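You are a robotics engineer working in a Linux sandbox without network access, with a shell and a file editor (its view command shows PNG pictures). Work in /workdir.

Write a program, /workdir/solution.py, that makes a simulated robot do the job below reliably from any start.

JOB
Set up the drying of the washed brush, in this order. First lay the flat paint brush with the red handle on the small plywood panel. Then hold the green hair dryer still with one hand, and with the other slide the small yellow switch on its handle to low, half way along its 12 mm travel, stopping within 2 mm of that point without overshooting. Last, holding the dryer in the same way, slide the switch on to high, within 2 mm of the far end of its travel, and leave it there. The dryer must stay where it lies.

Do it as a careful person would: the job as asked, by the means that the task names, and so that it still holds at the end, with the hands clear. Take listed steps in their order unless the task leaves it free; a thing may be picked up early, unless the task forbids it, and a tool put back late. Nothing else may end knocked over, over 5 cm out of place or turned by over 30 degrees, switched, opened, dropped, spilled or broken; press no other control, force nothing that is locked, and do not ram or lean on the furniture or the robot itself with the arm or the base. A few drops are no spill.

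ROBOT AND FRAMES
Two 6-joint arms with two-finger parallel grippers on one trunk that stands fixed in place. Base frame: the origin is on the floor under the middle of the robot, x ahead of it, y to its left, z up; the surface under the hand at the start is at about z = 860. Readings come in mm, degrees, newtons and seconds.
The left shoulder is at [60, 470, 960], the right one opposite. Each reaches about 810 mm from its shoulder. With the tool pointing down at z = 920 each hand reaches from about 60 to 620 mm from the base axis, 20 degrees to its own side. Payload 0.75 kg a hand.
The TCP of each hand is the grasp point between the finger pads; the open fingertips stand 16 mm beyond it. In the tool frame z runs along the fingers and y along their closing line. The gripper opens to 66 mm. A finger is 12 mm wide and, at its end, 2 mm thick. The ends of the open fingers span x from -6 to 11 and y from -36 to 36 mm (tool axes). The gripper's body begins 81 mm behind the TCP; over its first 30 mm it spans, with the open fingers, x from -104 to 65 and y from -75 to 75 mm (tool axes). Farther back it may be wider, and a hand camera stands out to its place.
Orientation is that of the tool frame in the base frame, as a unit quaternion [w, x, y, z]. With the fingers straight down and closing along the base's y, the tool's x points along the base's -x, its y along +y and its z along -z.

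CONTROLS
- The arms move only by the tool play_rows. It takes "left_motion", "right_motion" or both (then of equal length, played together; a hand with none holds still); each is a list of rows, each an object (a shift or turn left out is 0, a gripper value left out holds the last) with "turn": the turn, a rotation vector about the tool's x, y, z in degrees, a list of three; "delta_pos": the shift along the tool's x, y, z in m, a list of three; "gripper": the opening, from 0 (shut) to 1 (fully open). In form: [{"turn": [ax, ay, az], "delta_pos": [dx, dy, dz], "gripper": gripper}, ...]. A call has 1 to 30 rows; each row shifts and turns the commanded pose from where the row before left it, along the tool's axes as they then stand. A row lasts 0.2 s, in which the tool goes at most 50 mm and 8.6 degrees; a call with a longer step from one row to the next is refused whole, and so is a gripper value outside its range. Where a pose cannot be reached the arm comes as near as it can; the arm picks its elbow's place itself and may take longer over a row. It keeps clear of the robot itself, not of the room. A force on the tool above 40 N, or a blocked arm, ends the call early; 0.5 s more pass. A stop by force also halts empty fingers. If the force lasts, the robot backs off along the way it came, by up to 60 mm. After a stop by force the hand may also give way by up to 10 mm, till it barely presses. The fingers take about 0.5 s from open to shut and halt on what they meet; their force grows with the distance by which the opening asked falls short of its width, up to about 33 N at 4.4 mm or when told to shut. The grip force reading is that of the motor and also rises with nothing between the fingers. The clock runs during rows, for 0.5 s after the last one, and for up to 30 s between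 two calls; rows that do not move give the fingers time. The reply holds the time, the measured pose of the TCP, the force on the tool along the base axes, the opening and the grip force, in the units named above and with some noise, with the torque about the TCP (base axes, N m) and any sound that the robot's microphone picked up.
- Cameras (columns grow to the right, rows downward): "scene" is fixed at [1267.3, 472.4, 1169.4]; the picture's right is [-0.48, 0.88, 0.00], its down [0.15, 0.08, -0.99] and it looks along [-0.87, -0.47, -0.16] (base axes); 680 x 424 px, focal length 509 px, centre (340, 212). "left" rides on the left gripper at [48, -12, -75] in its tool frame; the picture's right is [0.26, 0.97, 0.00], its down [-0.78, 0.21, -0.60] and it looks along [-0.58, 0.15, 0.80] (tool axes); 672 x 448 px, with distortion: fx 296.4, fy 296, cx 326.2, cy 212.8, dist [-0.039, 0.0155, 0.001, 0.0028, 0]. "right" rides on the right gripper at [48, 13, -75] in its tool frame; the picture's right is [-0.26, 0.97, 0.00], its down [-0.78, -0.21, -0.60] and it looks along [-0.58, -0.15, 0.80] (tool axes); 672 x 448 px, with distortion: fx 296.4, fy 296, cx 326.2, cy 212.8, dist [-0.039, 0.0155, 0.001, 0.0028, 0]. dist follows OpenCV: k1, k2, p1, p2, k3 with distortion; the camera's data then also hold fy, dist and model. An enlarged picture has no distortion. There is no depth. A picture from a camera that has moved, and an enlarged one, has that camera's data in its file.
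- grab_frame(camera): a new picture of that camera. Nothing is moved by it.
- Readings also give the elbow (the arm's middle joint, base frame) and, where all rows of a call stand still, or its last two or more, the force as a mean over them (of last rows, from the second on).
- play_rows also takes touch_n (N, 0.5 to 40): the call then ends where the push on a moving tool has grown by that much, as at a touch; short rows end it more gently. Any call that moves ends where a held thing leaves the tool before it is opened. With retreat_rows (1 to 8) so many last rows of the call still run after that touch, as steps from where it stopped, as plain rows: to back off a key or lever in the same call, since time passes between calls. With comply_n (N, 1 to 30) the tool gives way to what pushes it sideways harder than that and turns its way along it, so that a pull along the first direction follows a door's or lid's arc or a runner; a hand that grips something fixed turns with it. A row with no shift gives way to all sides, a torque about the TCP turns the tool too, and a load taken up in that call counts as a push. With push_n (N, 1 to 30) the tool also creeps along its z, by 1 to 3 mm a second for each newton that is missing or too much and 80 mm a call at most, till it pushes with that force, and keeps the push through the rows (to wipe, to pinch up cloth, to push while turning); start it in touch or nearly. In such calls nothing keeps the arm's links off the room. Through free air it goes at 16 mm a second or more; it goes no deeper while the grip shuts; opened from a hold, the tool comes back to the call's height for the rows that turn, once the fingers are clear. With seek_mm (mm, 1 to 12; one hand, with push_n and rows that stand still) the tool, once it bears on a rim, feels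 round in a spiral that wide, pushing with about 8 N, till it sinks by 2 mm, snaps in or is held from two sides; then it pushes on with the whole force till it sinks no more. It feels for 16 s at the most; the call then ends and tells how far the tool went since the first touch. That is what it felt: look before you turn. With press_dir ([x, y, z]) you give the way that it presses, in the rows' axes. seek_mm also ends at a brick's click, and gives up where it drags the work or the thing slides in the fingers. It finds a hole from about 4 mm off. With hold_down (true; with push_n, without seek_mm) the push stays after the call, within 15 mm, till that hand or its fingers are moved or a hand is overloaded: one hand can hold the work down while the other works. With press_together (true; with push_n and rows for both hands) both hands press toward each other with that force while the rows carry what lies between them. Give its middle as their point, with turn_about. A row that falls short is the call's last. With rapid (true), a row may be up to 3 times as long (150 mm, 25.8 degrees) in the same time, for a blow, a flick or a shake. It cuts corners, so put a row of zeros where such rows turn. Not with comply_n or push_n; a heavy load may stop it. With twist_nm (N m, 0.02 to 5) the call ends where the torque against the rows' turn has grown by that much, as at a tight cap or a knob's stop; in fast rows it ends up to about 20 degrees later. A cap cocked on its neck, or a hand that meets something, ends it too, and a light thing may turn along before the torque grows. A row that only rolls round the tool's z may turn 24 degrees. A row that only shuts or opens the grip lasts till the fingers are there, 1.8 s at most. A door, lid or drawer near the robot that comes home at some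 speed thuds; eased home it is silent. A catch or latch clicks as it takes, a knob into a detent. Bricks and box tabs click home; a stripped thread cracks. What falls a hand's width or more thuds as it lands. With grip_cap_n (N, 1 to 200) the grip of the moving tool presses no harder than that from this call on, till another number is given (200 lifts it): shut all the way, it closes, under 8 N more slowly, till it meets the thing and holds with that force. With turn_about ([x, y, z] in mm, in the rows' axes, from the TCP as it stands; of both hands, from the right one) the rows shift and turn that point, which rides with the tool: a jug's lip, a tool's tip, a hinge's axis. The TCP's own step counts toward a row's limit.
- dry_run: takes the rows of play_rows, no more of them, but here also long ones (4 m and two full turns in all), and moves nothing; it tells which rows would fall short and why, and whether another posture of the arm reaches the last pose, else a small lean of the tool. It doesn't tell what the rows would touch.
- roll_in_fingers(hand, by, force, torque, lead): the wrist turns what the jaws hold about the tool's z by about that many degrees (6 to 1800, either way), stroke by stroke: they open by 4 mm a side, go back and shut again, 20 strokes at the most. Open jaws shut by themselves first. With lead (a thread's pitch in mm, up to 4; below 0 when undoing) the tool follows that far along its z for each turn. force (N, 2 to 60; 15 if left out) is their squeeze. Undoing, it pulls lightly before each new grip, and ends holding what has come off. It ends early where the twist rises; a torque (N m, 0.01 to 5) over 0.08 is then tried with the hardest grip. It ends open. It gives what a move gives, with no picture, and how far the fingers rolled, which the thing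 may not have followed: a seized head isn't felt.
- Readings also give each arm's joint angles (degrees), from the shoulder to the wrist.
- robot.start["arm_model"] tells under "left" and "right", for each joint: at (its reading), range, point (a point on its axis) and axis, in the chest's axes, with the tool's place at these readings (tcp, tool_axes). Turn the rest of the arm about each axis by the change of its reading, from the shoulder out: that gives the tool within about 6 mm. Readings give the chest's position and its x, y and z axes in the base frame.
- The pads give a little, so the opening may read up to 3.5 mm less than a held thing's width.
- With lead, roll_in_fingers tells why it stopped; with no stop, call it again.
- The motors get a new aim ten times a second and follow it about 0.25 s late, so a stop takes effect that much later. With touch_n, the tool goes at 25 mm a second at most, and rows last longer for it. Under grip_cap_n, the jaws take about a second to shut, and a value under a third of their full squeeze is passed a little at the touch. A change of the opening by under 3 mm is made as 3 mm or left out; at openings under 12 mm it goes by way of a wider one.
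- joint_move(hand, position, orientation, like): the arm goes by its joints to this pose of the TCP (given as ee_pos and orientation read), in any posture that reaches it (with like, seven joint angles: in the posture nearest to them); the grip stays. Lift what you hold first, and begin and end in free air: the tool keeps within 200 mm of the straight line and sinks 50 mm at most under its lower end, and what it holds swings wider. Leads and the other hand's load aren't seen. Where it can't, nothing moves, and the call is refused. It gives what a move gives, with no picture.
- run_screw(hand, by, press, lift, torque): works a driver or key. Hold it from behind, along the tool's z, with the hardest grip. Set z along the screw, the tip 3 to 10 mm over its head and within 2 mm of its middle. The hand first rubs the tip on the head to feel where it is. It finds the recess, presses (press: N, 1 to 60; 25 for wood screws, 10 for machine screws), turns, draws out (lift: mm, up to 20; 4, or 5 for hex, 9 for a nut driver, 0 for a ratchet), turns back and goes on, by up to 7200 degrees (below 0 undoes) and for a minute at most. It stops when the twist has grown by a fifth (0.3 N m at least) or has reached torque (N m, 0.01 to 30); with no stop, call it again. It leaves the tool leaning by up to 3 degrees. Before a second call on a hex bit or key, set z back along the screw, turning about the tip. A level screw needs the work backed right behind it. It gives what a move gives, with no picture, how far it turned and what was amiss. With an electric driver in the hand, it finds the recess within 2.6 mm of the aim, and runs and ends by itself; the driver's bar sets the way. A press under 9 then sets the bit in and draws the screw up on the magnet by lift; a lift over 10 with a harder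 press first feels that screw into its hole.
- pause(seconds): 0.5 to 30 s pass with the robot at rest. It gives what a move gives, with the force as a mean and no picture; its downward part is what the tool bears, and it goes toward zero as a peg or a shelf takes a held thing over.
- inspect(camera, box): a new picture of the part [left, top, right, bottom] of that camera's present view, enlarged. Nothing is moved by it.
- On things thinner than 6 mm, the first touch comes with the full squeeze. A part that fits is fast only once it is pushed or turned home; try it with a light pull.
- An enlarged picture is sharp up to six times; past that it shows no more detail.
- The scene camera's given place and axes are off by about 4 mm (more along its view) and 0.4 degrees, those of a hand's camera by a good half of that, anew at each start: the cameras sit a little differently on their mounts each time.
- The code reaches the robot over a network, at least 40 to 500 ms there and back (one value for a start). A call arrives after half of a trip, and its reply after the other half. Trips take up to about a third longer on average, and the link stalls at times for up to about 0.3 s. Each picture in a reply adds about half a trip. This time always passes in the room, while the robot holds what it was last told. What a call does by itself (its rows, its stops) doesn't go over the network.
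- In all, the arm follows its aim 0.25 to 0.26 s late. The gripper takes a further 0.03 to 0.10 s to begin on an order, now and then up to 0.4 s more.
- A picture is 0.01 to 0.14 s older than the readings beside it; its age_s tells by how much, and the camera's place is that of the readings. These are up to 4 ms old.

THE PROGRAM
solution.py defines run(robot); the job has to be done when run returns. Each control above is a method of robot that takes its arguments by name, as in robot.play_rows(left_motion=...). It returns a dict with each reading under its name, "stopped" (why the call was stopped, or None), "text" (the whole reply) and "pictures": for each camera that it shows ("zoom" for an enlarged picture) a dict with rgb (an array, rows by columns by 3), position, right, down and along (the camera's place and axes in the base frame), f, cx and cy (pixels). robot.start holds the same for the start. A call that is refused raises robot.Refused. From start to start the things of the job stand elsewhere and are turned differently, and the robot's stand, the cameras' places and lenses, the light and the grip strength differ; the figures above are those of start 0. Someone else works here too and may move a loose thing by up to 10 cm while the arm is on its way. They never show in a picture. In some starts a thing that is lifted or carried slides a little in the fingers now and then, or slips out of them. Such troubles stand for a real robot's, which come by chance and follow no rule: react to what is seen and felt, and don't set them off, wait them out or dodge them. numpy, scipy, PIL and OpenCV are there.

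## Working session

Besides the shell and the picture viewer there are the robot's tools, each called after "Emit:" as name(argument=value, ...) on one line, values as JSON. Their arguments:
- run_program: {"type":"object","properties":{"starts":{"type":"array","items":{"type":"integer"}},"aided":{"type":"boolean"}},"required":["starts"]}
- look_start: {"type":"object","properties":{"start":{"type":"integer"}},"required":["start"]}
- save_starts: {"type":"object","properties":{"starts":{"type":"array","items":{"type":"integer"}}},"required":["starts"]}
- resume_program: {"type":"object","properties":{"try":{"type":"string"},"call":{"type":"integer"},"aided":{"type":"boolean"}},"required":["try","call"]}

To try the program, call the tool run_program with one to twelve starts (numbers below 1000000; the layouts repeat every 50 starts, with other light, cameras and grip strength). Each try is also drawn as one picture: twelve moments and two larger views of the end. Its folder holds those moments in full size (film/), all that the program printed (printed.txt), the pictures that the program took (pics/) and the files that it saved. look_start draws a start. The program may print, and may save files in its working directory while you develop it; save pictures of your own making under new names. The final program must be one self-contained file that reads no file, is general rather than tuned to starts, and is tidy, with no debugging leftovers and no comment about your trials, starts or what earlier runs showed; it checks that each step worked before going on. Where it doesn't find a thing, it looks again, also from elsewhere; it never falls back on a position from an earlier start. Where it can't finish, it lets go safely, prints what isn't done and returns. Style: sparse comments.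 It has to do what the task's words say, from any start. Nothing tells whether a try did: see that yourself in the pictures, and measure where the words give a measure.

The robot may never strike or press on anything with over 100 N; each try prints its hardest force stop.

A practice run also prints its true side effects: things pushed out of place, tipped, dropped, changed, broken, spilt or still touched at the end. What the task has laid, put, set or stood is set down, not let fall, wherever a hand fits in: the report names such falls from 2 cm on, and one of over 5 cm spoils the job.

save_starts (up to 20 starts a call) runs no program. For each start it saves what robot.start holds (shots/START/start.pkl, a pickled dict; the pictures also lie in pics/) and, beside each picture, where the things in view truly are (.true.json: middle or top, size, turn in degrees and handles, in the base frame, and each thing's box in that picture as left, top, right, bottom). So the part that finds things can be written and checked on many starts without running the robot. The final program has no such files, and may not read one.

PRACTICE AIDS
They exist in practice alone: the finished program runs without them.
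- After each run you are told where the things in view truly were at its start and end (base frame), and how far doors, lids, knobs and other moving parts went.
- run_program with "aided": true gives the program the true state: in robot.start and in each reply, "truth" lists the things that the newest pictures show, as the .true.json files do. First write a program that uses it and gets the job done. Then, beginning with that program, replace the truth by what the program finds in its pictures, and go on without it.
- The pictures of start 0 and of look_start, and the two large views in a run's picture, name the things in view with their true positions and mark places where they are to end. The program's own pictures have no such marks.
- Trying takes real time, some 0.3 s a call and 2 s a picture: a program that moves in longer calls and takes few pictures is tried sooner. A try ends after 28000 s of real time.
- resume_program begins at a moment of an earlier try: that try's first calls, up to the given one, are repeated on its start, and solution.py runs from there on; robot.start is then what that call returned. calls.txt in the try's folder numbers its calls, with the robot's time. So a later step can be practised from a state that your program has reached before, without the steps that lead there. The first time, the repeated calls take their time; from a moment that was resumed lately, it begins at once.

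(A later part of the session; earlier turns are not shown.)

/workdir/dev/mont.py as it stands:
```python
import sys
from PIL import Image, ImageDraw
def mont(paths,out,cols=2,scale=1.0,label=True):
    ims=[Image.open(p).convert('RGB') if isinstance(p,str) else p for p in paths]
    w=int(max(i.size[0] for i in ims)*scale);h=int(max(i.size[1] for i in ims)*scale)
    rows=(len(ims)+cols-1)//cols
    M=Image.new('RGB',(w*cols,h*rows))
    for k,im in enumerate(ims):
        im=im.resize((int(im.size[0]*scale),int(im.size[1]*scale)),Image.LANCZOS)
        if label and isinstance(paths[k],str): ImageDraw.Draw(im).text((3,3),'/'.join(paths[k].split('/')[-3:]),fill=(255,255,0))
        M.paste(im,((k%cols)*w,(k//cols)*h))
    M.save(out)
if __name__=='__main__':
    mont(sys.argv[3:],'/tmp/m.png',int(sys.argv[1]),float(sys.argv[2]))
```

View /workdir/runs/022_start13/film.png

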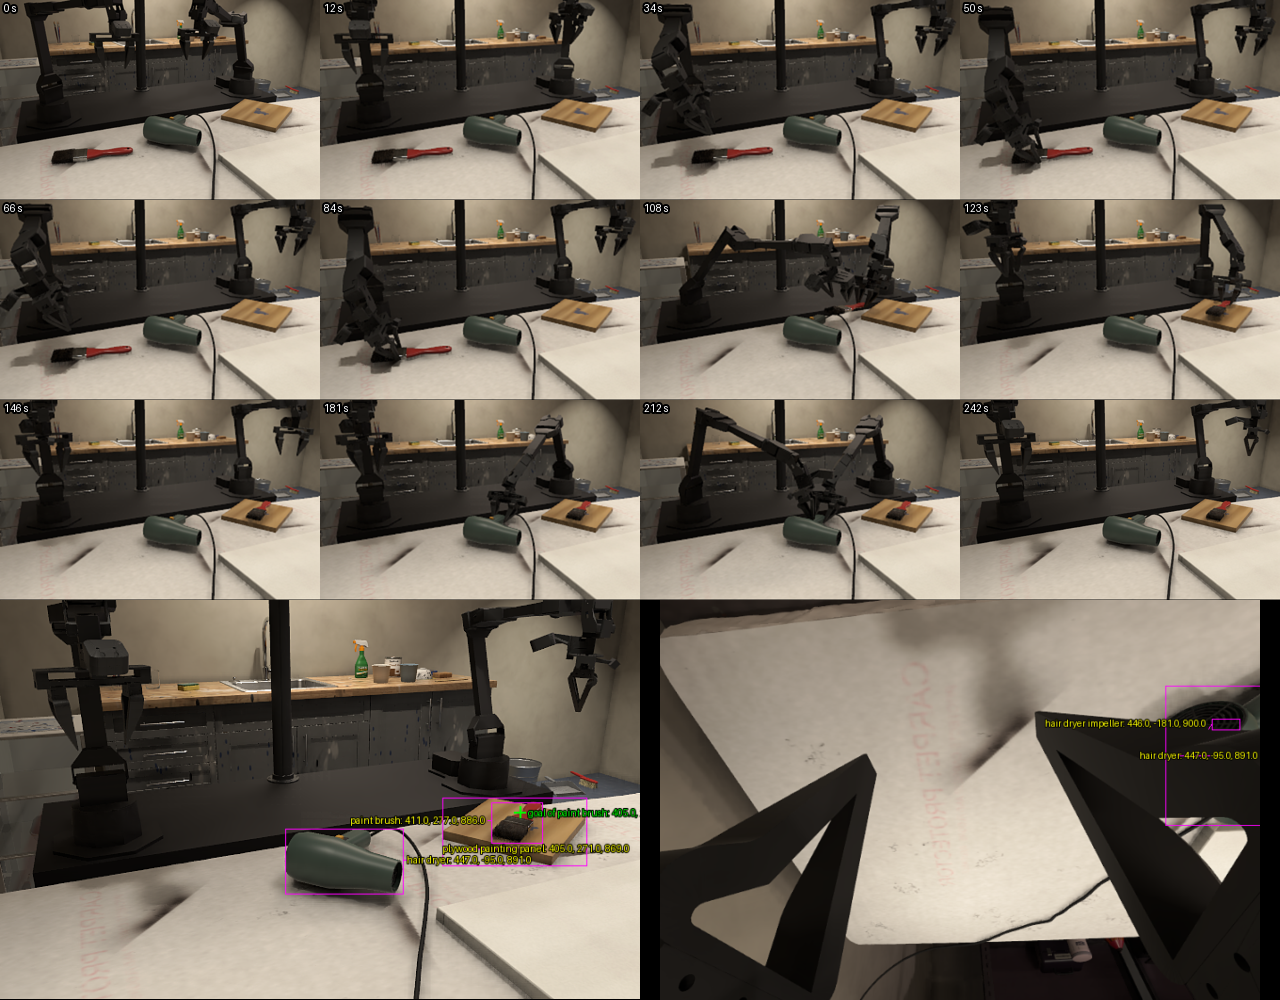

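Emit:
run_program(starts=[50,51,52,53,54,55,56,57,58,59,60,61], aided=true)

```text
start 50: the program ran to its end; ended at 210 s after 141 calls; force stops 0; side effects: none; picture: runs/023_start50/film.png
truly, at the start (base frame, mm): paint brush middle [552.0, -397.0, 868.0], turned -136.0 degrees; plywood painting panel middle [406.0, 245.0, 869.0], turned 85.0 degrees; hair dryer middle [401.0, -119.0, 891.0], turned -140.0 degrees; hair dryer switch middle [358.0, -134.0, 910.0], slid to -0.0 (shut 0.0, open 12.0); spray can cap middle [635.0, 500.0, 1034.0], turned -80.0 degrees; black spray can middle [635.0, 500.0, 943.0], turned -80.0 degrees; spray nozzle middle [597.0, 672.0, 1008.0], slid to -0.0 (shut 0.0, open 3.0); webbing spray can middle [597.0, 672.0, 929.0], turned -53.0 degrees; spray can cap middle [770.0, 465.0, 1034.0], turned -105.0 degrees; white spray can middle [770.0, 465.0, 943.0], turned -105.0 degrees
truly, at the end (base frame, mm): paint brush middle [413.0, 235.0, 886.0], turned -97.0 degrees; plywood painting panel middle [412.0, 244.0, 869.0], turned 84.0 degrees; hair dryer middle [401.0, -121.0, 891.0], turned -140.0 degrees; hair dryer switch middle [366.0, -145.0, 912.0], slid to 12.0 (shut 0.0, open 12.0); spray can cap middle [635.0, 500.0, 1034.0], turned -80.0 degrees; hair dryer impeller middle [400.0, -207.0, 900.0], turned to 271597.0 degrees (shut 0.0, open 360.0); black spray can middle [635.0, 500.0, 943.0], turned -80.0 degrees; spray nozzle middle [597.0, 672.0, 1008.0], slid to -0.0 (shut 0.0, open 3.0); webbing spray can middle [597.0, 672.0, 929.0], turned -53.0 degrees; spray can cap middle [770.0, 465.0, 1034.0], turned -105.0 degrees
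truly, parts that move: hair dryer switch slides from 0 (shut) to 12 (open) mm: -0 at the start, -0 to 12 on the way, 12 at the end; spray nozzle slides from 0 (shut) to 3 (open) mm: -0 at the start, -0 to -0 on the way, -0 at the end; hair dryer impeller turns from 0 (shut) to 360 (open) degrees: 271597 at the start, 271597 to 271597 on the way, 271597 at the end
right ferrule | left handle | laid c74 | hold left 38/40 | s=6.8/7.1 | s=11.9/12.0 | c141 Done: the brush lies on the panel and the switch is at 11.9 mm.

start 51: the program ran to its end; ended at 261 s after 180 calls; force stops 0; side effects: none; picture: runs/023_start51/film.png
truly, at the start (base frame, mm): paint brush middle [519.0, -402.0, 868.0], turned -50.0 degrees; plywood painting panel middle [455.0, 216.0, 869.0], turned -165.0 degrees; hair dryer middle [549.0, -189.0, 892.0], turned -90.0 degrees; hair dryer switch middle [534.0, -231.0, 911.0], slid to -0.0 (shut 0.0, open 12.0); hair dryer impeller middle [615.0, -245.0, 900.0], turned to -1.0 degrees (shut 0.0, open 360.0)
truly, at the end (base frame, mm): paint brush middle [449.0, 213.0, 886.0], turned -164.0 degrees; plywood painting panel middle [456.0, 212.0, 869.0], turned -165.0 degrees; hair dryer middle [550.0, -187.0, 891.0], turned -94.0 degrees; hair dryer switch middle [544.0, -229.0, 912.0], slid to 12.0 (shut 0.0, open 12.0); black spray can middle [685.0, 450.0, 943.0], turned -80.0 degrees; webbing spray can middle [647.0, 622.0, 929.0], turned -53.0 degrees; hair dryer impeller middle [612.0, -247.0, 900.0], turned to 252372.0 degrees (shut 0.0, open 360.0)
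truly, parts that move: hair dryer switch slides from 0 (shut) to 12 (open) mm: -0 at the start, -0 to 12 on the way, 12 at the end; hair dryer impeller turns from 0 (shut) to 360 (open) degrees: -1 at the start, -1.3 to 252372 on the way, 252372 at the end
right handle | left ferrule | laid c76 | c88 Switch: the dryer is not where the left hand saw it. | hold left 0/0 | s=4.9/4.9 | s=11.9/12.0 | c180 Done: the brush lies on the panel and the switch is at 12.1 mm.

start 52: the program ran to its end; ended at 259 s after 173 calls; force stops 0; side effects: none; picture: runs/023_start52/film.png
truly, at the start (base frame, mm): paint brush middle [502.0, -392.0, 868.0], turned -7.0 degrees; plywood painting panel middle [477.0, 322.0, 869.0], turned -26.0 degrees; hair dryer middle [437.0, -105.0, 888.0], turned -60.0 degrees
truly, at the end (base frame, mm): paint brush middle [472.0, 323.0, 886.0], turned 143.0 degrees; plywood painting panel middle [477.0, 322.0, 869.0], turned -26.0 degrees; hair dryer middle [439.0, -105.0, 888.0], turned -60.0 degrees; hair dryer switch middle [455.0, -140.0, 915.0], slid to 12.0 (shut 0.0, open 12.0); spray can cap middle [685.0, 500.0, 1034.0], turned -80.0 degrees; black spray can middle [685.0, 500.0, 943.0], turned -80.0 degrees
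truly, parts that move: hair dryer switch slides from 0 (shut) to 12 (open) mm: -0 at the start, -0 to 12 on the way, 12 at the end
right ferrule | c40    [stopped] 40 stopped in row 10 (right hand): the held thing left the tool; the commanded pose is now th | c40 Brush: the right arm was stopped: stopped in row 10 (right hand): the held thing left the tool; the commanded pose is now the measured one. | right handle | tip 56 | left ferrule | laid c107 | hold left 54/56 | s=4.8/4.9 | s=11.9/12.0 | c173 Done: the brush lies on the panel and the switch is at 11.8 mm.

start 53: the program ran to its end; ended at 230 s after 149 calls; force stops 0; side effects: none; picture: runs/023_start53/film.png
truly, at the start (base frame, mm): paint brush middle [499.0, -448.0, 868.0], turned -24.0 degrees; plywood painting panel middle [427.0, 259.0, 869.0], turned 122.0 degrees; hair dryer middle [427.0, -207.0, 890.0], turned -34.0 degrees; hair dryer switch middle [451.0, -241.0, 915.0], slid to -0.0 (shut 0.0, open 12.0); spray can cap middle [635.0, 450.0, 1034.0], turned -80.0 degrees; spray nozzle middle [597.0, 622.0, 1008.0], slid to -0.0 (shut 0.0, open 3.0); black spray can middle [635.0, 450.0, 943.0], turned -80.0 degrees; hair dryer impeller middle [509.0, -182.0, 906.0], turned to -1.2 degrees (shut 0.0, open 360.0); webbing spray can middle [597.0, 622.0, 929.0], turned -53.0 degrees; spray can cap middle [770.0, 415.0, 1034.0], turned -105.0 degrees; white spray can middle [770.0, 415.0, 943.0], turned -105.0 degrees; grey painted glass shard middle [421.0, 806.0, 865.0], turned -90.0 degrees; white painted glass shard middle [478.0, 805.0, 865.0], turned -90.0 degrees
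truly, at the end (base frame, mm): paint brush middle [426.0, 253.0, 886.0], turned -60.0 degrees; plywood painting panel middle [428.0, 260.0, 869.0], turned 122.0 degrees; hair dryer middle [429.0, -206.0, 890.0], turned -34.0 degrees; hair dryer switch middle [459.0, -230.0, 917.0], slid to 12.0 (shut 0.0, open 12.0); spray can cap middle [635.0, 450.0, 1034.0], turned -80.0 degrees; black spray can middle [635.0, 450.0, 943.0], turned -80.0 degrees; webbing spray can middle [597.0, 622.0, 929.0], turned -53.0 degrees; hair dryer impeller middle [511.0, -181.0, 906.0], turned to 304068.1 degrees (shut 0.0, open 360.0); spray can cap middle [770.0, 415.0, 1034.0], turned -105.0 degrees
truly, parts that move: hair dryer switch slides from 0 (shut) to 12 (open) mm: -0 at the start, -0 to 12 on the way, 12 at the end; spray nozzle slides from 0 (shut) to 3 (open) mm: -0 at the start, -0 to -0 on the way, -0 at the end; hair dryer impeller turns from 0 (shut) to 360 (open) degrees: -1.2 at the start, -1.4 to 304068 on the way, 304068 at the end
right ferrule | tip 72 | left handle | laid c79 | hold left 54/56 | s=4.9/4.9 | s=12.0/12.0 | c149 Done: the brush lies on the panel and the switch is at 12.0 mm.

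start 54: the program ran to its end; ended at 432 s after 279 calls; force stops 0; side effects: none; picture: runs/023_start54/film.png
truly, at the start (base frame, mm): paint brush middle [561.0, -303.0, 868.0], turned -126.0 degrees; plywood painting panel middle [435.0, 290.0, 869.0], turned 161.0 degrees; hair dryer middle [441.0, -46.0, 888.0], turned -118.0 degrees; hair dryer switch middle [409.0, -72.0, 913.0], slid to -0.0 (shut 0.0, open 12.0)
truly, at the end (base frame, mm): paint brush middle [429.0, 302.0, 886.0], turned 175.0 degrees; plywood painting panel middle [435.0, 291.0, 869.0], turned 161.0 degrees; hair dryer middle [443.0, -47.0, 888.0], turned -119.0 degrees; hair dryer switch middle [421.0, -79.0, 915.0], slid to 12.0 (shut 0.0, open 12.0)
truly, parts that move: hair dryer switch slides from 0 (shut) to 12 (open) mm: -0 at the start, -0 to 12 on the way, 12 at the end; hair dryer impeller turns from 0 (shut) to 360 (open) degrees: -1.7 at the start, -1.7 to -1.7 on the way, -1.7 at the end; spray nozzle slides from 0 (shut) to 3 (open) mm: -0 at the start, -0 to -0 on the way, -0 at the end
right handle | c32    [stopped] 32 stopped in row 7 (right hand): the held thing left the tool; the commanded pose is now the | c32 Brush: the right arm was stopped: stopped in row 7 (right hand): the held thing left the tool; the commanded pose is now the measured one. | right handle | tip 72 | left ferrule | laid c101 | hold left 38/40 | s=1.6/0.8 | c168 Switch: the right hand does not get to its place. | hold right 38/41 | s=5.1/4.3 | c234 Switch: the switch is not in sight. | hold left 38/40 | c279 Done: the brush lies on the panel and the switch is at 11.9 mm.

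start 55: the program ran to its end; ended at 210 s after 163 calls; force stops 0; side effects: none; picture: runs/023_start55/film.png
truly, at the start (base frame, mm): paint brush middle [483.0, -467.0, 868.0], turned 138.0 degrees; plywood painting panel middle [464.0, 196.0, 869.0], turned -80.0 degrees; hair dryer middle [564.0, -240.0, 891.0], turned 91.0 degrees; hair dryer switch middle [578.0, -198.0, 911.0], slid to -0.0 (shut 0.0, open 12.0)
truly, at the end (base frame, mm): paint brush middle [471.0, 192.0, 886.0], turned 102.0 degrees; plywood painting panel middle [464.0, 196.0, 869.0], turned -80.0 degrees; hair dryer middle [551.0, -232.0, 891.0], turned 87.0 degrees; hair dryer switch middle [557.0, -190.0, 912.0], slid to 12.0 (shut 0.0, open 12.0); hair dryer impeller middle [488.0, -172.0, 900.0], turned to 252156.0 degrees (shut 0.0, open 360.0)
truly, parts that move: hair dryer switch slides from 0 (shut) to 12 (open) mm: -0 at the start, -0 to 12 on the way, 12 at the end; hair dryer impeller turns from 0 (shut) to 360 (open) degrees: -1.5 at the start, -1.5 to 252156 on the way, 252156 at the end
right handle | left ferrule | laid c78 | hold left 0/0 | s=5.7/5.7 | s=12.3/12.0 | c163 Done: the brush lies on the panel and the switch is at 12.1 mm.

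start 56: the program ran to its end; ended at 247 s after 176 calls; force stops 0; side effects: none; picture: runs/023_start56/film.png
truly, at the start (base frame, mm): paint brush middle [487.0, -420.0, 868.0], turned -50.0 degrees; plywood painting panel middle [473.0, 315.0, 869.0], turned -146.0 degrees; hair dryer middle [554.0, -86.0, 891.0], turned 90.0 degrees; hair dryer switch middle [570.0, -44.0, 911.0], slid to -0.0 (shut 0.0, open 12.0)
truly, at the end (base frame, mm): paint brush middle [471.0, 316.0, 886.0], turned -146.0 degrees; plywood painting panel middle [473.0, 315.0, 869.0], turned -146.0 degrees; hair dryer middle [554.0, -84.0, 891.0], turned 89.0 degrees; hair dryer switch middle [558.0, -42.0, 912.0], slid to 12.0 (shut 0.0, open 12.0)
truly, parts that move: hair dryer switch slides from 0 (shut) to 12 (open) mm: -0 at the start, -0 to 12 on the way, 12 at the end; hair dryer impeller turns from 0 (shut) to 360 (open) degrees: -1.6 at the start, -1.6 to 246540 on the way, 246540 at the end
right handle | left ferrule | laid c79 | hold right 54/56 | s=0.0/0.1 | s=6.0/6.0 | s=12.1/12.0 | c176 Done: the brush lies on the panel and the switch is at 12.0 mm.

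start 57: the program ran to its end; ended at 251 s after 178 calls; force stops 0; side effects: none; picture: runs/023_start57/film.png
truly, at the start (base frame, mm): paint brush middle [454.0, -329.0, 868.0], turned 47.0 degrees; plywood painting panel middle [409.0, 250.0, 869.0], turned -118.0 degrees; hair dryer middle [444.0, -83.0, 888.0], turned -19.0 degrees; hair dryer switch middle [475.0, -110.0, 914.0], slid to -0.0 (shut 0.0, open 12.0); hair dryer impeller middle [516.0, -38.0, 906.0], turned to -0.5 degrees (shut 0.0, open 360.0)
truly, at the end (base frame, mm): paint brush middle [410.0, 255.0, 886.0], turned 67.0 degrees; plywood painting panel middle [408.0, 250.0, 869.0], turned -118.0 degrees; hair dryer middle [447.0, -85.0, 888.0], turned -17.0 degrees; hair dryer switch middle [482.0, -99.0, 915.0], slid to 12.0 (shut 0.0, open 12.0)
truly, parts that move: hair dryer switch slides from 0 (shut) to 12 (open) mm: -0 at the start, -0 to 12 on the way, 12 at the end; hair dryer impeller turns from 0 (shut) to 360 (open) degrees: -0.5 at the start, -0.5 to 234734 on the way, 234734 at the end; spray nozzle slides from 0 (shut) to 3 (open) mm: -0 at the start, -0 to -0 on the way, -0 at the end
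right handle | c43    [stopped] 43 stopped in row 6 (right hand): the held thing left the tool; the commanded pose is now the | c43 Brush: the right arm was stopped: stopped in row 6 (right hand): the held thing left the tool; the commanded pose is now the measured one. | right handle | tip 64 | left ferrule | laid c109 | hold left 54/56 | s=5.3/5.3 | s=12.1/12.0 | c178 Done: the brush lies on the panel and the switch is at 12.0 mm.

start 58: the program ran to its end; ended at 204 s after 140 calls; force stops 0; side effects: none; picture: runs/023_start58/film.png
truly, at the start (base frame, mm): paint brush middle [434.0, -343.0, 868.0], turned -157.0 degrees; plywood painting panel middle [463.0, 327.0, 869.0], turned 106.0 degrees; hair dryer middle [499.0, -23.0, 888.0], turned -22.0 degrees; hair dryer switch middle [529.0, -52.0, 914.0], slid to -0.0 (shut 0.0, open 12.0)
truly, at the end (base frame, mm): paint brush middle [465.0, 337.0, 886.0], turned 111.0 degrees; plywood painting panel middle [460.0, 326.0, 869.0], turned 107.0 degrees; hair dryer middle [501.0, -24.0, 888.0], turned -21.0 degrees; hair dryer switch middle [536.0, -41.0, 915.0], slid to 12.0 (shut 0.0, open 12.0); spray can cap middle [685.0, 550.0, 1034.0], turned -80.0 degrees
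truly, parts that move: hair dryer switch slides from 0 (shut) to 12 (open) mm: -0 at the start, -0 to 12 on the way, 12 at the end
right handle | left ferrule | laid c70 | hold left 54/57 | s=4.6/4.6 | s=12.0/12.0 | c140 Done: the brush lies on the panel and the switch is at 12.0 mm.

start 59: the program ran to its end; ended at 239 s after 170 calls; force stops 0; side effects: none; picture: runs/023_start59/film.png
truly, at the start (base frame, mm): paint brush middle [482.0, -402.0, 868.0], turned 95.0 degrees; plywood painting panel middle [478.0, 160.0, 869.0], turned -30.0 degrees; hair dryer middle [517.0, -128.0, 888.0], turned -109.0 degrees; hair dryer switch middle [490.0, -159.0, 913.0], slid to -0.0 (shut 0.0, open 12.0)
truly, at the end (base frame, mm): paint brush middle [473.0, 155.0, 886.0], turned 125.0 degrees; plywood painting panel middle [478.0, 160.0, 869.0], turned -30.0 degrees; hair dryer middle [518.0, -130.0, 888.0], turned -108.0 degrees; hair dryer switch middle [503.0, -165.0, 915.0], slid to 12.0 (shut 0.0, open 12.0)
truly, parts that move: hair dryer switch slides from 0 (shut) to 12 (open) mm: -0 at the start, -0 to 12 on the way, 12 at the end; hair dryer impeller turns from 0 (shut) to 360 (open) degrees: -0.8 at the start, -0.8 to -0.8 on the way, -0.8 at the end
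right handle | tip 72 | left ferrule | laid c85 | hold left 38/40 | s=4.7/3.9 | s=7.9/7.9 | s=11.9/12.0 | c170 Done: the brush lies on the panel and the switch is at 11.8 mm.

start 60: the program ran to its end; ended at 295 s after 174 calls; force stops 0; side effects: none; picture: runs/023_start60/film.png
truly, at the start (base frame, mm): paint brush middle [451.0, -420.0, 868.0], turned 34.0 degrees; plywood painting panel middle [491.0, 277.0, 869.0], turned 103.0 degrees; hair dryer middle [560.0, -58.0, 891.0], turned -3.0 degrees; hair dryer switch middle [601.0, -75.0, 911.0], slid to -0.0 (shut 0.0, open 12.0); hair dryer impeller middle [619.0, 5.0, 900.0], turned to -1.4 degrees (shut 0.0, open 360.0)
truly, at the end (base frame, mm): paint brush middle [494.0, 260.0, 886.0], turned 118.0 degrees; plywood painting panel middle [489.0, 278.0, 869.0], turned 103.0 degrees; hair dryer middle [556.0, -58.0, 888.0], turned -3.0 degrees; hair dryer switch middle [594.0, -64.0, 915.0], slid to 12.0 (shut 0.0, open 12.0)
truly, parts that move: hair dryer switch slides from 0 (shut) to 12 (open) mm: -0 at the start, -0 to 12 on the way, 12 at the end; hair dryer impeller turns from 0 (shut) to 360 (open) degrees: -1.4 at the start, -1.5 to 270732 on the way, 270732 at the end
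right handle | left ferrule | laid c76 | hold left 54/57 | s=2.2/1.8 | s=5.4/5.1 | s=12.3/12.0 | c174 Done: the brush lies on the panel and the switch is at 11.9 mm.

start 61: the program ran to its end; ended at 200 s after 135 calls; force stops 0; side effects: none; picture: runs/023_start61/film.png
truly, at the start (base frame, mm): paint brush middle [423.0, -364.0, 868.0], turned -139.0 degrees; plywood painting panel middle [439.0, 342.0, 869.0], turned 104.0 degrees; hair dryer middle [479.0, 1.0, 891.0], turned 31.0 degrees; hair dryer switch middle [522.0, 10.0, 911.0], slid to -0.0 (shut 0.0, open 12.0); hair dryer impeller middle [492.0, 87.0, 900.0], turned to -1.6 degrees (shut 0.0, open 360.0)
truly, at the end (base frame, mm): paint brush middle [441.0, 341.0, 886.0], turned 104.0 degrees; plywood painting panel middle [439.0, 342.0, 869.0], turned 105.0 degrees; hair dryer middle [478.0, 0.0, 891.0], turned 32.0 degrees; hair dryer switch middle [516.0, 19.0, 912.0], slid to 12.0 (shut 0.0, open 12.0)
truly, parts that move: hair dryer switch slides from 0 (shut) to 12 (open) mm: -0 at the start, -0 to 12 on the way, 12 at the end; hair dryer impeller turns from 0 (shut) to 360 (open) degrees: -1.6 at the start, -1.6 to 147180 on the way, 147180 at the end
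right handle | left ferrule | laid c75 | hold left 54/57 | s=4.8/4.7 | s=12.2/12.0 | c135 Done: the brush lies on the panel and the switch is at 11.9 mm.
```

```bash
cd /workdir; grep -n "watch\|push_to\|Switch\|sound\|plan\|fit dryer" runs/023_start59/dbg.txt | cut -c1-200; echo; grep -n "watch\|push_to\|Switch\|sound\|plan\|fit dryer" runs/023_start54/dbg.txt | cut -c1-200
```

```text
61: plan c85-92 3.6s holder left w 38 cost 1.4 at [  0.  -72.2  -9.3] z [-0.   0.8 -0.6] push 1.4 x [-0.9 -0.1  0.4] z [-0.4 -0.1 -0.9]
63:  f019 c94 fit dryer [ 489.1 -164.9  915.6] -108.9 up [9.3 9.1] err [-0.3 -5.6  7.2 -0.7 -1.3  1.6] {'green': (123, 0.69)}
65:  f020 c97 fit dryer [ 488.9 -164.9  914.4] -109.0 up [9.1 9.3] err [-0.6 -5.6  5.9 -0.7 -1.6  1.5] {'green': (89, 0.61)}
71:  f021 c103 fit dryer [ 492.3 -161.6  907.4] -106.5 up [8.1 8. ] err [ 3.3 -0.8 -1.1  0.8 -0.5  2.7] {'yellow': (41, 1.0), 'plate': (74, 0.93), 'green': (79, 0.93)}
72: watch c103-104 0.3s w 44.0/44.1 tip [39.4 -2.8 90.9] s -0.06 true -0.0 off -2.8 dryer [516.0, -129.0, 888.0] -108.0 12
74: watch c106-107 0.2s w 44.0/44.1 tip [17.1 -8.9 41.1] s 0.04 true 0.0 off -9.0 dryer [516.0, -129.0, 888.0] -108.0 12
76: watch c109-110 0.3s w 44.0/44.1 tip [ 6.5 -9.4 18.5] s 0.04 true 0.0 off -9.4 dryer [516.0, -129.0, 888.0] -108.0 12
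78: watch c112-113 0.2s w 44.0/44.1 tip [  0.5 -10.2   3.7] s 0.09 true -0.0 off -10.3 dryer [516.0, -129.0, 888.0] -108.0 12
80: watch c114-115 0.2s w 36.5/36.3 tip [ 0.  -6.8  1.7] s 0.10 true 0.1 off -6.9 dryer [517.0, -129.0, 888.0] -108.0 12
82: watch c116-117 0.2s w 33.4/33.1 tip [-0.5 -6.2  1.5] s 0.47 true 0.5 off -6.6 dryer [517.0, -129.0, 888.0] -108.0 12
84: watch c118-119 0.3s w 30.3/30.0 tip [-0.7 -5.7  1.5] s 0.80 true 0.7 off -6.5 dryer [517.0, -129.0, 888.0] -108.0 12
86: watch c120-121 0.3s w 27.2/27.3 tip [-0.9 -4.9  1.5] s 1.47 true 1.1 off -6.4 dryer [518.0, -129.0, 888.0] -108.0 12
88:  f030 c123 fit dryer [ 494.1 -161.5  907.6] -106.5 up [8.1 6.8] err [ 3.1 -1.7 -0.8  1.1  0.6  2.5] {'yellow': (60, 1.0), 'plate': (34, 0.64), 'green': (31, 0.28)}
89: watch c122-123 0.2s w 24.1/24.6 tip [-1.1 -4.   1.5] s 2.26 true 1.7 off -6.3 dryer [518.0, -128.0, 888.0] -108.0 12
91:  f031 c125 fit dryer [ 494.2 -161.3  907.5] -106.5 up [8.2 6.7] err [ 3.2 -1.5 -0.9  1.1  0.7  2.6] {'yellow': (60, 1.0), 'plate': (25, 0.56), 'green': (35, 0.32)}
92: watch c124-125 0.2s w 21.0/21.4 tip [-1.2 -3.   1.5] s 3.24 true 2.6 off -6.2 dryer [518.0, -128.0, 888.0] -108.0 12
94:  f032 c127 fit dryer [ 494.3 -161.2  907.6] -106.5 up [8.1 6.6] err [ 2.3 -1.4 -0.8  1.2  0.7  2.6] {'yellow': (60, 0.98), 'plate': (19, 0.51), 'green': (32, 0.31)}
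95: watch c126-127 0.3s w 17.9/17.9 tip [-1.5 -1.8  1.4] s 4.83 true 4.1 off -6.6 dryer [519.0, -128.0, 888.0] -108.0 12
97:  f033 c130 fit dryer [ 494.1 -161.6  907.5] -106.6 up [7.8 6.6] err [ 3.2 -0.8 -1.   1.5  0.7  2.4] {'yellow': (74, 1.0), 'plate': (31, 0.58), 'green': (31, 0.28)}
98: watch c129-130 0.2s w 24.9/24.6 tip [-1.2 -3.4  1.5] s 4.74 true 3.9 off -8.1 dryer [518.0, -129.0, 888.0] -108.0 12
99: push_to c113-130 2.0s None
101:  f034 c133 fit dryer [ 494.1 -161.5  907.6] -106.7 up [7.8 6.6] err [ 3.1 -0.8 -0.8  1.5  0.7  2.4] {'yellow': (63, 1.0), 'plate': (26, 0.57), 'green': (25, 0.23)}
102: watch c132-133 0.3s w 21.6/21.8 tip [-1.1 -2.1  1.5] s 4.75 true 3.8 off -6.9 dryer [518.0, -129.0, 888.0] -108.0 12
104:  f035 c136 fit dryer [ 494.  -161.6  907.6] -106.8 up [7.9 6.6] err [ 2.1 -0.8 -0.9  1.4  0.7  2.3] {'yellow': (60, 1.0), 'plate': (23, 0.57), 'green': (25, 0.24)}
105: watch c135-136 0.2s w 18.5/19.1 tip [-1.1 -0.5  1.5] s 5.73 true 4.8 off -6.2 dryer [519.0, -129.0, 888.0] -108.0 12
106:  f036 c138 fit dryer [ 494.  -161.6  907.4] -106.7 up [7.9 6.5] err [ 2.  -0.9 -1.   1.5  0.8  2.3] {'yellow': (60, 1.0), 'plate': (23, 0.59), 'green': (35, 0.33)}
107: watch c137-138 0.2s w 18.5/19.1 tip [-0.9 -0.2  1.5] s 6.16 true 5.5 off -6.3 dryer [519.0, -129.0, 888.0] -108.0 12
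108:  f037 c140 fit dryer [ 493.8 -161.7  907.7] -106.8 up [7.9 6.6] err [ 1.9 -1.  -0.7  1.4  0.7  2.2] {'yellow': (60, 1.0), 'plate': (24, 0.6), 'green': (32, 0.3)}
109: watch c139-140 0.2s w 18.5/19.1 tip [-0.8  0.9  1.4] s 7.18 true 6.3 off -6.3 dryer [519.0, -129.0, 888.0] -108.0 12
110:  f038 c142 fit dryer [ 493.9 -161.5  907.5] -106.7 up [7.9 6.5] err [ 1.9 -0.8 -0.9  1.4  0.8  2.4] {'yellow': (60, 1.0), 'plate': (24, 0.6), 'green': (28, 0.27)}
111: watch c141-142 0.2s w 18.5/19.1 tip [-0.4  1.8  1.4] s 8.15 true 7.3 off -6.3 dryer [519.0, -129.0, 888.0] -108.0 12
113: watch c144-145 0.2s w 25.5/25.4 tip [ 0.6 -0.1  1.4] s 7.89 true 7.9 off -8.0 dryer [519.0, -129.0, 888.0] -108.0 12
114: push_to c130-145 1.3s None
117: watch c148-149 0.3s w 36.1/36.3 tip [ 7.  -1.2 14.2] s 8.02 true 8.1 off -9.2 dryer [518.0, -129.0, 888.0] -108.0 11
119: watch c152-153 0.2s w 36.1/36.3 tip [-0.3 -3.7  2.2] s 8.16 true 8.2 off -11.8 dryer [518.0, -129.0, 888.0] -108.0 12
120:   [sound] 155 ['heard: click']
122: watch c155-156 0.3s w 25.5/25.4 tip [-0.9  1.4  1.8] s 11.85 true 11.9 off -10.5 dryer [518.0, -129.0, 888.0] -108.0 11
124: watch c158-159 0.2s w 32.5/32.0 tip [-0.5 -2.4  1.9] s 11.88 true 12.0 off -14.3 dryer [519.0, -129.0, 888.0] -108.0 11
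125: push_to c153-159 0.5s None
127: watch c161-162 0.2s w 40.0/40.2 tip [  9.9 -11.3   6.3] s 11.84 true 12.0 off -23.1 dryer [518.0, -130.0, 888.0] -108.0 11

80: plan c101-108 7.0s holder left w 38 cost 1.4 at [  0.  -72.2  -9.3] z [-0.   0.8 -0.6] push 1.4 x [-0.9 -0.1  0.4] z [-0.4 -0.1 -0.9]
82:  f023 c111 fit dryer [409.5 -75.1 914.1] -118.8 up [7.8 9. ] err [ 0.7 -2.5  5.7  0.4 -1.7  0.7] {'green': (149, 0.89)}
84:  f024 c115 fit dryer [410.4 -75.6 913.6] -118.9 up [7.8 9.2] err [ 1.5 -3.1  5.1  0.3 -2.   0.6] {'green': (100, 0.72)}
90:  f025 c122 fit dryer [412.4 -69.8 908.2] -119.4 up [8.2 8.5] err [ 2.6  2.8 -0.3  0.3 -1.1 -0. ] {'yellow': (40, 1.0), 'plate': (69, 0.86), 'green': (77, 0.92)}
91: watch c122-123 0.2s w 44.0/43.9 tip [43.6 -6.8 95.2] s -0.07 true 0.0 off -6.8 dryer [442.0, -46.0, 888.0] -118.0 12
93: watch c126-127 0.3s w 44.0/43.9 tip [18.4 -7.8 34.7] s -0.03 true -0.0 off -7.8 dryer [442.0, -46.0, 888.0] -118.0 12
95: watch c129-130 0.2s w 44.0/43.9 tip [ 6.9 -8.  15.9] s -0.00 true -0.0 off -8.0 dryer [442.0, -46.0, 888.0] -118.0 12
97: watch c133-134 0.3s w 44.0/43.9 tip [  0.8 -10.4   2.8] s 0.00 true -0.0 off -10.4 dryer [442.0, -46.0, 888.0] -118.0 12
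99: watch c135-136 0.2s w 36.3/35.8 tip [ 0.5 -6.9  1.5] s -0.00 true -0.0 off -6.9 dryer [442.0, -46.0, 888.0] -118.0 12
101: watch c137-138 0.2s w 33.2/32.8 tip [ 0.2 -6.6  1.5] s 0.25 true 0.1 off -6.9 dryer [442.0, -46.0, 888.0] -118.0 12
103:  f032 c140 fit dryer [411.6 -69.  908.1] -119.1 up [8.1 7.9] err [ 1.7  3.6 -0.4  0.7 -0.6  0.2] {'yellow': (59, 1.0), 'plate': (39, 0.61), 'green': (2, 0.02)}
104: watch c139-140 0.3s w 30.1/29.9 tip [-0.1 -6.1  1.6] s 0.52 true 0.5 off -6.6 dryer [442.0, -46.0, 888.0] -118.0 12
106:  f033 c142 fit dryer [411.7 -68.6 908.5] -119.1 up [7.8 7.8] err [ 1.8  4.   0.   1.  -0.6  0.2] {'yellow': (60, 1.0), 'plate': (32, 0.55), 'green': (1, 0.01)}
107: watch c141-142 0.2s w 27.0/27.2 tip [-0.3 -5.2  1.3] s 1.21 true 0.8 off -6.4 dryer [442.0, -46.0, 888.0] -118.0 12
109:  f034 c144 fit dryer [411.8 -68.5 908.3] -119.0 up [7.8 7.6] err [ 0.9  4.1 -0.1  1.1 -0.5  0.2] {'yellow': (59, 1.0), 'plate': (30, 0.58), 'green': (0, 0.0)}
110: watch c143-144 0.2s w 23.9/24.3 tip [-0.6 -4.3  1.3] s 2.00 true 1.1 off -6.3 dryer [443.0, -46.0, 888.0] -118.0 12
112:  f035 c146 fit dryer [411.9 -68.3 908.3] -119.2 up [7.6 7.4] err [ 1.   4.3 -0.1  1.4 -0.4  0. ] {'yellow': (59, 1.0), 'plate': (23, 0.55), 'green': (2, 0.02)}
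113: watch c145-146 0.2s w 20.8/20.5 tip [-0.6 -3.9  1.2] s 2.69 true 2.1 off -6.6 dryer [443.0, -46.0, 888.0] -118.0 12
115:  f036 c148 fit dryer [411.9 -68.2 908.6] -119.1 up [7.5 7.3] err [ 1.   4.4  0.2  1.5 -0.4  0. ] {'yellow': (60, 1.0), 'plate': (20, 0.56), 'green': (1, 0.01)}
116: watch c147-148 0.2s w 17.7/17.8 tip [-0.7 -3.1  1.2] s 3.32 true 2.6 off -6.4 dryer [443.0, -46.0, 888.0] -118.0 12
118:  f037 c151 fit dryer [411.8 -68.4 908.4] -119.1 up [7.6 7.3] err [ 1.   4.1 -0.1  1.4 -0.3  0.1] {'yellow': (59, 1.0), 'plate': (29, 0.55), 'green': (2, 0.02)}
119: watch c150-151 0.2s w 24.7/25.0 tip [-0.4 -4.7  1.2] s 1.60 true 0.8 off -6.3 dryer [443.0, -46.0, 888.0] -118.0 12
120: push_to c134-151 1.8s None
123: watch c156-157 0.2s w 40.9/41.0 tip [ 4.5 -7.  15.1] s -0.05 true 0.0 off -6.9 dryer [442.0, -48.0, 888.0] -118.0 12
124:Switch: the right hand does not get to its place.
138: plan c176-182 6.8s holder right w 38 cost 1.7 at [  0.3 -76.7 -13.8] z [-0.1  0.6 -0.8] push 1.4 x [0.8 0.1 0.5] z [ 0.5  0.1 -0.8]
141:  f042 c186 fit dryer [415.8 -71.7 910. ] -119.3 up [8.5 8.2] err [ 6.4  2.3  1.6  0.2 -0.6  1. ] {'green': (41, 1.0)}
143:  f043 c192 fit dryer [413.  -70.6 909.8] -119.2 up [8.6 8.5] err [ 3.5  3.4  1.4 -0.1 -0.9  1.1] {'green': (57, 1.0)}
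149:  f044 c202 fit dryer [408.  -72.8 906.1] -120.3 up [6.6 7.6] err [-2.2  1.7 -1.5  1.  -0.5 -0.3] {'yellow': (40, 1.0), 'plate': (76, 0.95), 'green': (63, 0.86)}
150: watch c202-203 0.2s w 44.0/43.7 tip [-57.5 -20.   83.2] s -0.17 true -0.0 off -19.8 dryer [443.0, -48.0, 888.0] -119.0 11
152: watch c205-206 0.3s w 44.0/43.7 tip [-21.9 -14.3  38.1] s -0.11 true -0.0 off -14.2 dryer [443.0, -48.0, 888.0] -119.0 11
154: watch c209-210 0.2s w 44.1/43.7 tip [ -5.6 -10.7  15.5] s -0.06 true -0.0 off -10.7 dryer [443.0, -48.0, 889.0] -119.0 10
156: watch c213-214 0.2s w 44.1/43.7 tip [  0.3 -11.7   2.6] s -0.02 true -0.0 off -11.7 dryer [442.0, -49.0, 889.0] -119.0 9
158: watch c215-216 0.2s w 33.7/34.0 tip [ 1.  -6.1  3.7] s 0.17 true 0.2 off -6.2 dryer [442.0, -49.0, 889.0] -119.0 9
160: watch c217-218 0.2s w 30.6/31.1 tip [ 1.3 -4.8  3.6] s 1.20 true 1.0 off -6.0 dryer [442.0, -49.0, 889.0] -119.0 9
162: watch c219-220 0.2s w 27.5/27.4 tip [ 1.4 -3.3  3.5] s 3.04 true 2.7 off -6.3 dryer [442.0, -49.0, 889.0] -119.0 9
164: watch c221-222 0.2s w 24.4/24.5 tip [ 1.5 -1.3  3.2] s 5.16 true 4.4 off -6.5 dryer [443.0, -49.0, 889.0] -119.0 9
166: watch c224-225 0.2s w 31.4/31.3 tip [ 2.  -4.7  2.9] s 5.14 true 4.3 off -9.8 dryer [443.0, -49.0, 889.0] -119.0 9
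167: push_to c214-225 1.1s None
169: watch c227-228 0.3s w 24.8/24.5 tip [ 2.2 -0.   4.1] s 6.24 true 5.3 off -6.3 dryer [443.0, -49.0, 889.0] -119.0 9
171: watch c230-231 0.2s w 21.7/21.4 tip [2.3 2.5 3.4] s 8.69 true 7.6 off -6.2 dryer [443.0, -49.0, 889.0] -119.0 9
172:   [sound] 233 ['heard: click']
174:Switch: the switch is not in sight.
189: plan c242-248 6.7s holder left w 38 cost 1.4 at [  0.  -72.2  -9.3] z [-0.   0.8 -0.6] push 1.6 x [ 0.9  0.3 -0.4] z [-0.4 -0.1 -0.9]
191:  f060 c250 fit dryer [413.  -74.5 914. ] -119.8 up [7.7 9. ] err [ 1.6 -1.5  5.5  0.5 -1.8  0.7] {'green': (139, 0.83)}
193:  f061 c254 fit dryer [413.1 -74.3 913.9] -119.7 up [7.8 9. ] err [ 1.7 -1.3  5.5  0.4 -1.8  0.7] {'green': (90, 0.69)}
199:  f062 c264 fit dryer [413.  -69.5 907.1] -120.1 up [9.7 8.5] err [ 2.6  3.5 -1.3 -1.  -0.4  0.2] {'yellow': (34, 0.81), 'plate': (65, 0.93), 'green': (77, 0.66)}
200: watch c264-265 0.2s w 44.0/43.9 tip [43.4 -1.1 89.3] s 11.87 true 12.0 off -13.0 dryer [443.0, -47.0, 888.0] -119.0 12
202: watch c267-268 0.2s w 44.0/43.9 tip [17.9 -4.5 41.6] s 11.86 true 12.0 off -16.3 dryer [443.0, -47.0, 888.0] -119.0 12
204: watch c270-271 0.2s w 40.0/40.0 tip [27.2 -4.4 45.3] s 11.87 true 12.0 off -16.2 dryer [443.0, -47.0, 888.0] -119.0 12
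```

```bash
cd /workdir; sed -n '/plan/,$p' runs/023_start55/dbg.txt | cut -c1-200; sed -n '/plan/,$p' runs/023_start50/dbg.txt | grep "watch\|plan" | cut -c1-200
```

```text
 plan c78-85 1.7s holder left w 0 cost 9.6 at [35.6 96.3 27.6] z [-0.8 -0.5 -0.3] push 2.5 x [ 0.8 -0.1  0.5] z [ 0.5 -0.1 -0.8]
 go c85-87 0.1s left [-56.5  39.5  62.9   2.2   9.6  87.7] miss [-1.4  1.7 22.5] w 65.9
  f019 c88 fit dryer [ 576.8 -205.5  908.7] 91.4 up [-1.4  7.7] err [-1.5 -7.4  3.6 -1.4  0.   0.4] {'plate': (6, 0.4), 'green': (89, 0.92)}
 settle c88-91 0.0s left miss [ 0.9  0.3 -2.6  0.1 -0.   0.1] lag [ 1.1 -0.8  7.2]
  f020 c92 fit dryer [ 575.8 -206.1  906.1] 91.9 up [-1.1  8. ] err [-2.5 -8.   1.  -1.1  0.3  0.9] {'plate': (0, 0.0), 'green': (47, 0.57)}
 jaws c92-93 0.0s left (0,) w 0.0 F 21.3
 settle c93-94 0.0s left miss [ 0.  -1.1  1.3  0.5  0.3  0.7] lag [ 1.8 -0.5  4.8]
 lower c94-116 0.1s left True tip [ 495.2 -185.1  940.9] F [3.3, -5.4, 12.3]
 take_hold c85-116 0.8s None
 jaws c116-117 0.0s right (44.0,) w 44.1 F 0.1
 go c117-118 0.0s right [ 12.   40.3  44.   30.4  92.1 112.9] miss [-0.1 -1.2  0.4] w 44.1
  f021 c119 fit dryer [ 574.4 -203.2  901.4] 92.2 up [-2.9  7.8] err [-3.9 -4.1 -3.7 -2.9  0.1  1.2] {'yellow': (41, 1.0), 'plate': (77, 0.96), 'green': (166, 0.92)}
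 watch c119-120 0.3s w 44.0/44.1 tip [-54.7  -8.   88. ] s -0.04 true -0.0 off -8.0 dryer [564.0, -241.0, 891.0] 91.0 8
 settle c120-125 0.0s right miss [ 1.2 -1.   1.6  0.1 -0.3  0.2] lag [ -1.3   1.7 -21. ]
 watch c125-126 0.2s w 44.0/44.1 tip [-24.2  -6.   33.2] s -0.08 true -0.0 off -5.9 dryer [564.0, -241.0, 891.0] 91.0 8
 settle c126-129 0.0s right miss [ 0.6 -0.9  0.6  0.1 -0.2  0. ] lag [-0.2  1.8  0.4]
 watch c129-130 0.2s w 44.1/44.1 tip [-8.7 -8.7 13. ] s -0.12 true -0.0 off -8.5 dryer [564.0, -241.0, 891.0] 91.0 8
 settle c130-133 0.0s right miss [-0.  -0.6  0.7 -0.2 -0.   0.1] lag [2.4 1.3 3.8]
 watch c133-134 0.3s w 44.1/44.1 tip [ -1.2 -10.5   2.2] s -0.06 true -0.0 off -10.4 dryer [564.0, -241.0, 891.0] 91.0 8
 jaws c134-135 0.0s right (np.float64(36.21338594680195),) w 36.7 F 1.1
 watch c135-136 0.3s w 36.2/36.7 tip [-0.4 -6.2  1.9] s 0.44 true 0.5 off -6.6 dryer [564.0, -241.0, 891.0] 91.0 8
 jaws c136-137 0.0s right (np.float64(33.11338594680195),) w 34.0 F 0.6
 watch c137-138 0.2s w 33.1/34.0 tip [-0.2 -4.7  1.9] s 1.73 true 1.8 off -6.4 dryer [564.0, -241.0, 891.0] 91.0 8
 jaws c138-139 0.0s right (np.float64(30.013385946801947),) w 30.6 F 1.2
 watch c139-140 0.2s w 30.0/30.6 tip [ 0.1 -3.   1.9] s 3.57 true 3.6 off -6.6 dryer [564.0, -241.0, 891.0] 91.0 8
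 jaws c140-141 0.0s right (np.float64(26.913385946801945),) w 26.8 F 1.1
 watch c141-142 0.2s w 26.9/26.8 tip [ 0.3 -1.2  1.9] s 5.84 true 5.7 off -7.1 dryer [564.0, -241.0, 891.0] 91.0 8
 jaws c142-143 0.0s right (np.float64(33.913385946801945),) w 33.8 F 0.1
 watch c144-145 0.2s w 33.9/33.6 tip [-0.6 -5.7  2.3] s 5.71 true 5.7 off -11.4 dryer [564.0, -241.0, 891.0] 91.0 8
 push_to c134-145 1.2s None
 jaws c146-147 0.0s right (np.float64(24.154309735438705),) w 25.3 F 1.7
 watch c147-148 0.2s w 24.2/25.3 tip [0.3 0.3 2. ] s 6.80 true 6.6 off -6.5 dryer [564.0, -241.0, 891.0] 92.0 8
   [sound] 150 ['heard: click']
 jaws c149-150 0.0s right (np.float64(21.054309735438704),) w 21.7 F 1.9
 watch c150-151 0.2s w 21.1/21.7 tip [0.7 2.3 2.3] s 12.07 true 12.0 off -9.8 dryer [564.0, -241.0, 891.0] 92.0 8
 jaws c151-152 0.0s right (np.float64(28.054309735438704),) w 27.2 F 0.1
 watch c153-154 0.2s w 28.1/27.4 tip [-0.4 -1.4  2.4] s 12.30 true 12.0 off -13.7 dryer [564.0, -241.0, 891.0] 92.0 8
 push_to c145-154 0.7s None
 jaws c154-155 0.0s right (40.0,) w 39.9 F 0.1
 watch c156-157 0.2s w 40.0/40.3 tip [-14.5  -2.5   5.7] s 12.11 true 12.0 off -14.6 dryer [563.0, -241.0, 891.0] 91.0 8
 go c158-159 0.0s right [  0.  -16.5  99.8   0.   96.8 112.9] miss [-6.3 -0.5  5.6] w 40.3
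 jaws c159-160 0.0s right (66.0,) w 65.9 F 0.1
 go c161-162 0.0s left [  0.  -16.5  99.8   0.   96.8  80.6] miss [-3.1 -4.2  5.9] w 0.0
 jaws c162-163 0.0s left (66.0,) w 65.7 F 0.0
Done: the brush lies on the panel and the switch is at 12.1 mm.
 plan c74-81 6.0s holder left w 38 cost 1.1 at [ -0.  -76.7 -13.8] z [ 0.   0.6 -0.8] push 1.6 x [ 0.9  0.3 -0.4] z [-0.4 -0.1 -0.9]
 watch c101-102 0.2s w 44.0/44.1 tip [40.5 -1.4 94.5] s -0.07 true -0.0 off -1.4 dryer [401.0, -120.0, 891.0] -140.0 7
 watch c104-105 0.3s w 44.0/44.1 tip [18.4 -6.3 41.8] s -0.03 true -0.0 off -6.3 dryer [401.0, -120.0, 891.0] -140.0 7
 watch c107-108 0.3s w 44.0/44.1 tip [ 8.4 -8.4 14.9] s -0.05 true -0.0 off -8.3 dryer [401.0, -120.0, 891.0] -140.0 7
 watch c110-111 0.2s w 44.0/44.1 tip [  1.5 -10.    4.1] s -0.02 true -0.0 off -10.0 dryer [401.0, -120.0, 891.0] -140.0 7
 watch c112-113 0.3s w 37.0/37.1 tip [ 1.2 -6.9  2.8] s 0.08 true 0.1 off -6.9 dryer [401.0, -120.0, 891.0] -140.0 7
 watch c114-115 0.3s w 33.9/34.3 tip [ 1.1 -6.4  2.5] s 0.35 true 0.4 off -6.8 dryer [401.0, -120.0, 891.0] -140.0 7
 watch c116-117 0.2s w 30.8/31.5 tip [ 1.1 -4.5  2.1] s 2.13 true 2.2 off -6.6 dryer [401.0, -120.0, 891.0] -140.0 7
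 watch c118-119 0.2s w 27.7/27.6 tip [ 0.7 -2.7  2. ] s 4.33 true 4.4 off -7.1 dryer [401.0, -120.0, 891.0] -140.0 7
 watch c120-121 0.2s w 24.6/24.8 tip [-0.1 -0.   2. ] s 6.76 true 7.0 off -6.8 dryer [401.0, -120.0, 891.0] -140.0 7
 watch c123-124 0.2s w 31.6/31.8 tip [ 1.  -3.5  2.2] s 6.83 true 7.1 off -10.3 dryer [401.0, -120.0, 891.0] -140.0 8
 watch c126-127 0.3s w 24.0/23.8 tip [-0.2  1.1  2. ] s 11.87 true 12.0 off -10.8 dryer [401.0, -120.0, 891.0] -140.0 8
 watch c129-130 0.3s w 31.0/30.8 tip [ 0.9 -2.5  2.1] s 11.94 true 12.0 off -14.4 dryer [401.0, -120.0, 891.0] -140.0 8
 watch c132-133 0.2s w 40.0/39.5 tip [13.6 -3.1 14.8] s 11.93 true 12.0 off -15.1 dryer [401.0, -121.0, 891.0] -140.0 8
```

```bash
cd /workdir; python3 dev/mont.py 2 1 runs/023_start59/f025*.jpg runs/023_start59/f033*.jpg runs/023_start54/f034*.jpg runs/023_start54/f053*.jpg; ls runs/023_start54/f05*
```

```text
runs/023_start54/f050_fit_dryer.jpg
runs/023_start54/f051_fit_dryer.jpg
runs/023_start54/f052_fit_dryer.jpg
runs/023_start54/f053_fit_dryer.jpg
runs/023_start54/f054_fit_dryer.jpg
runs/023_start54/f055_fit_dryer.jpg
runs/023_start54/f056_fit_dryer.jpg
runs/023_start54/f057_find_dryer.jpg
runs/023_start54/f058_find_dryer.jpg
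runs/023_start54/f059_find_dryer.jpg
```

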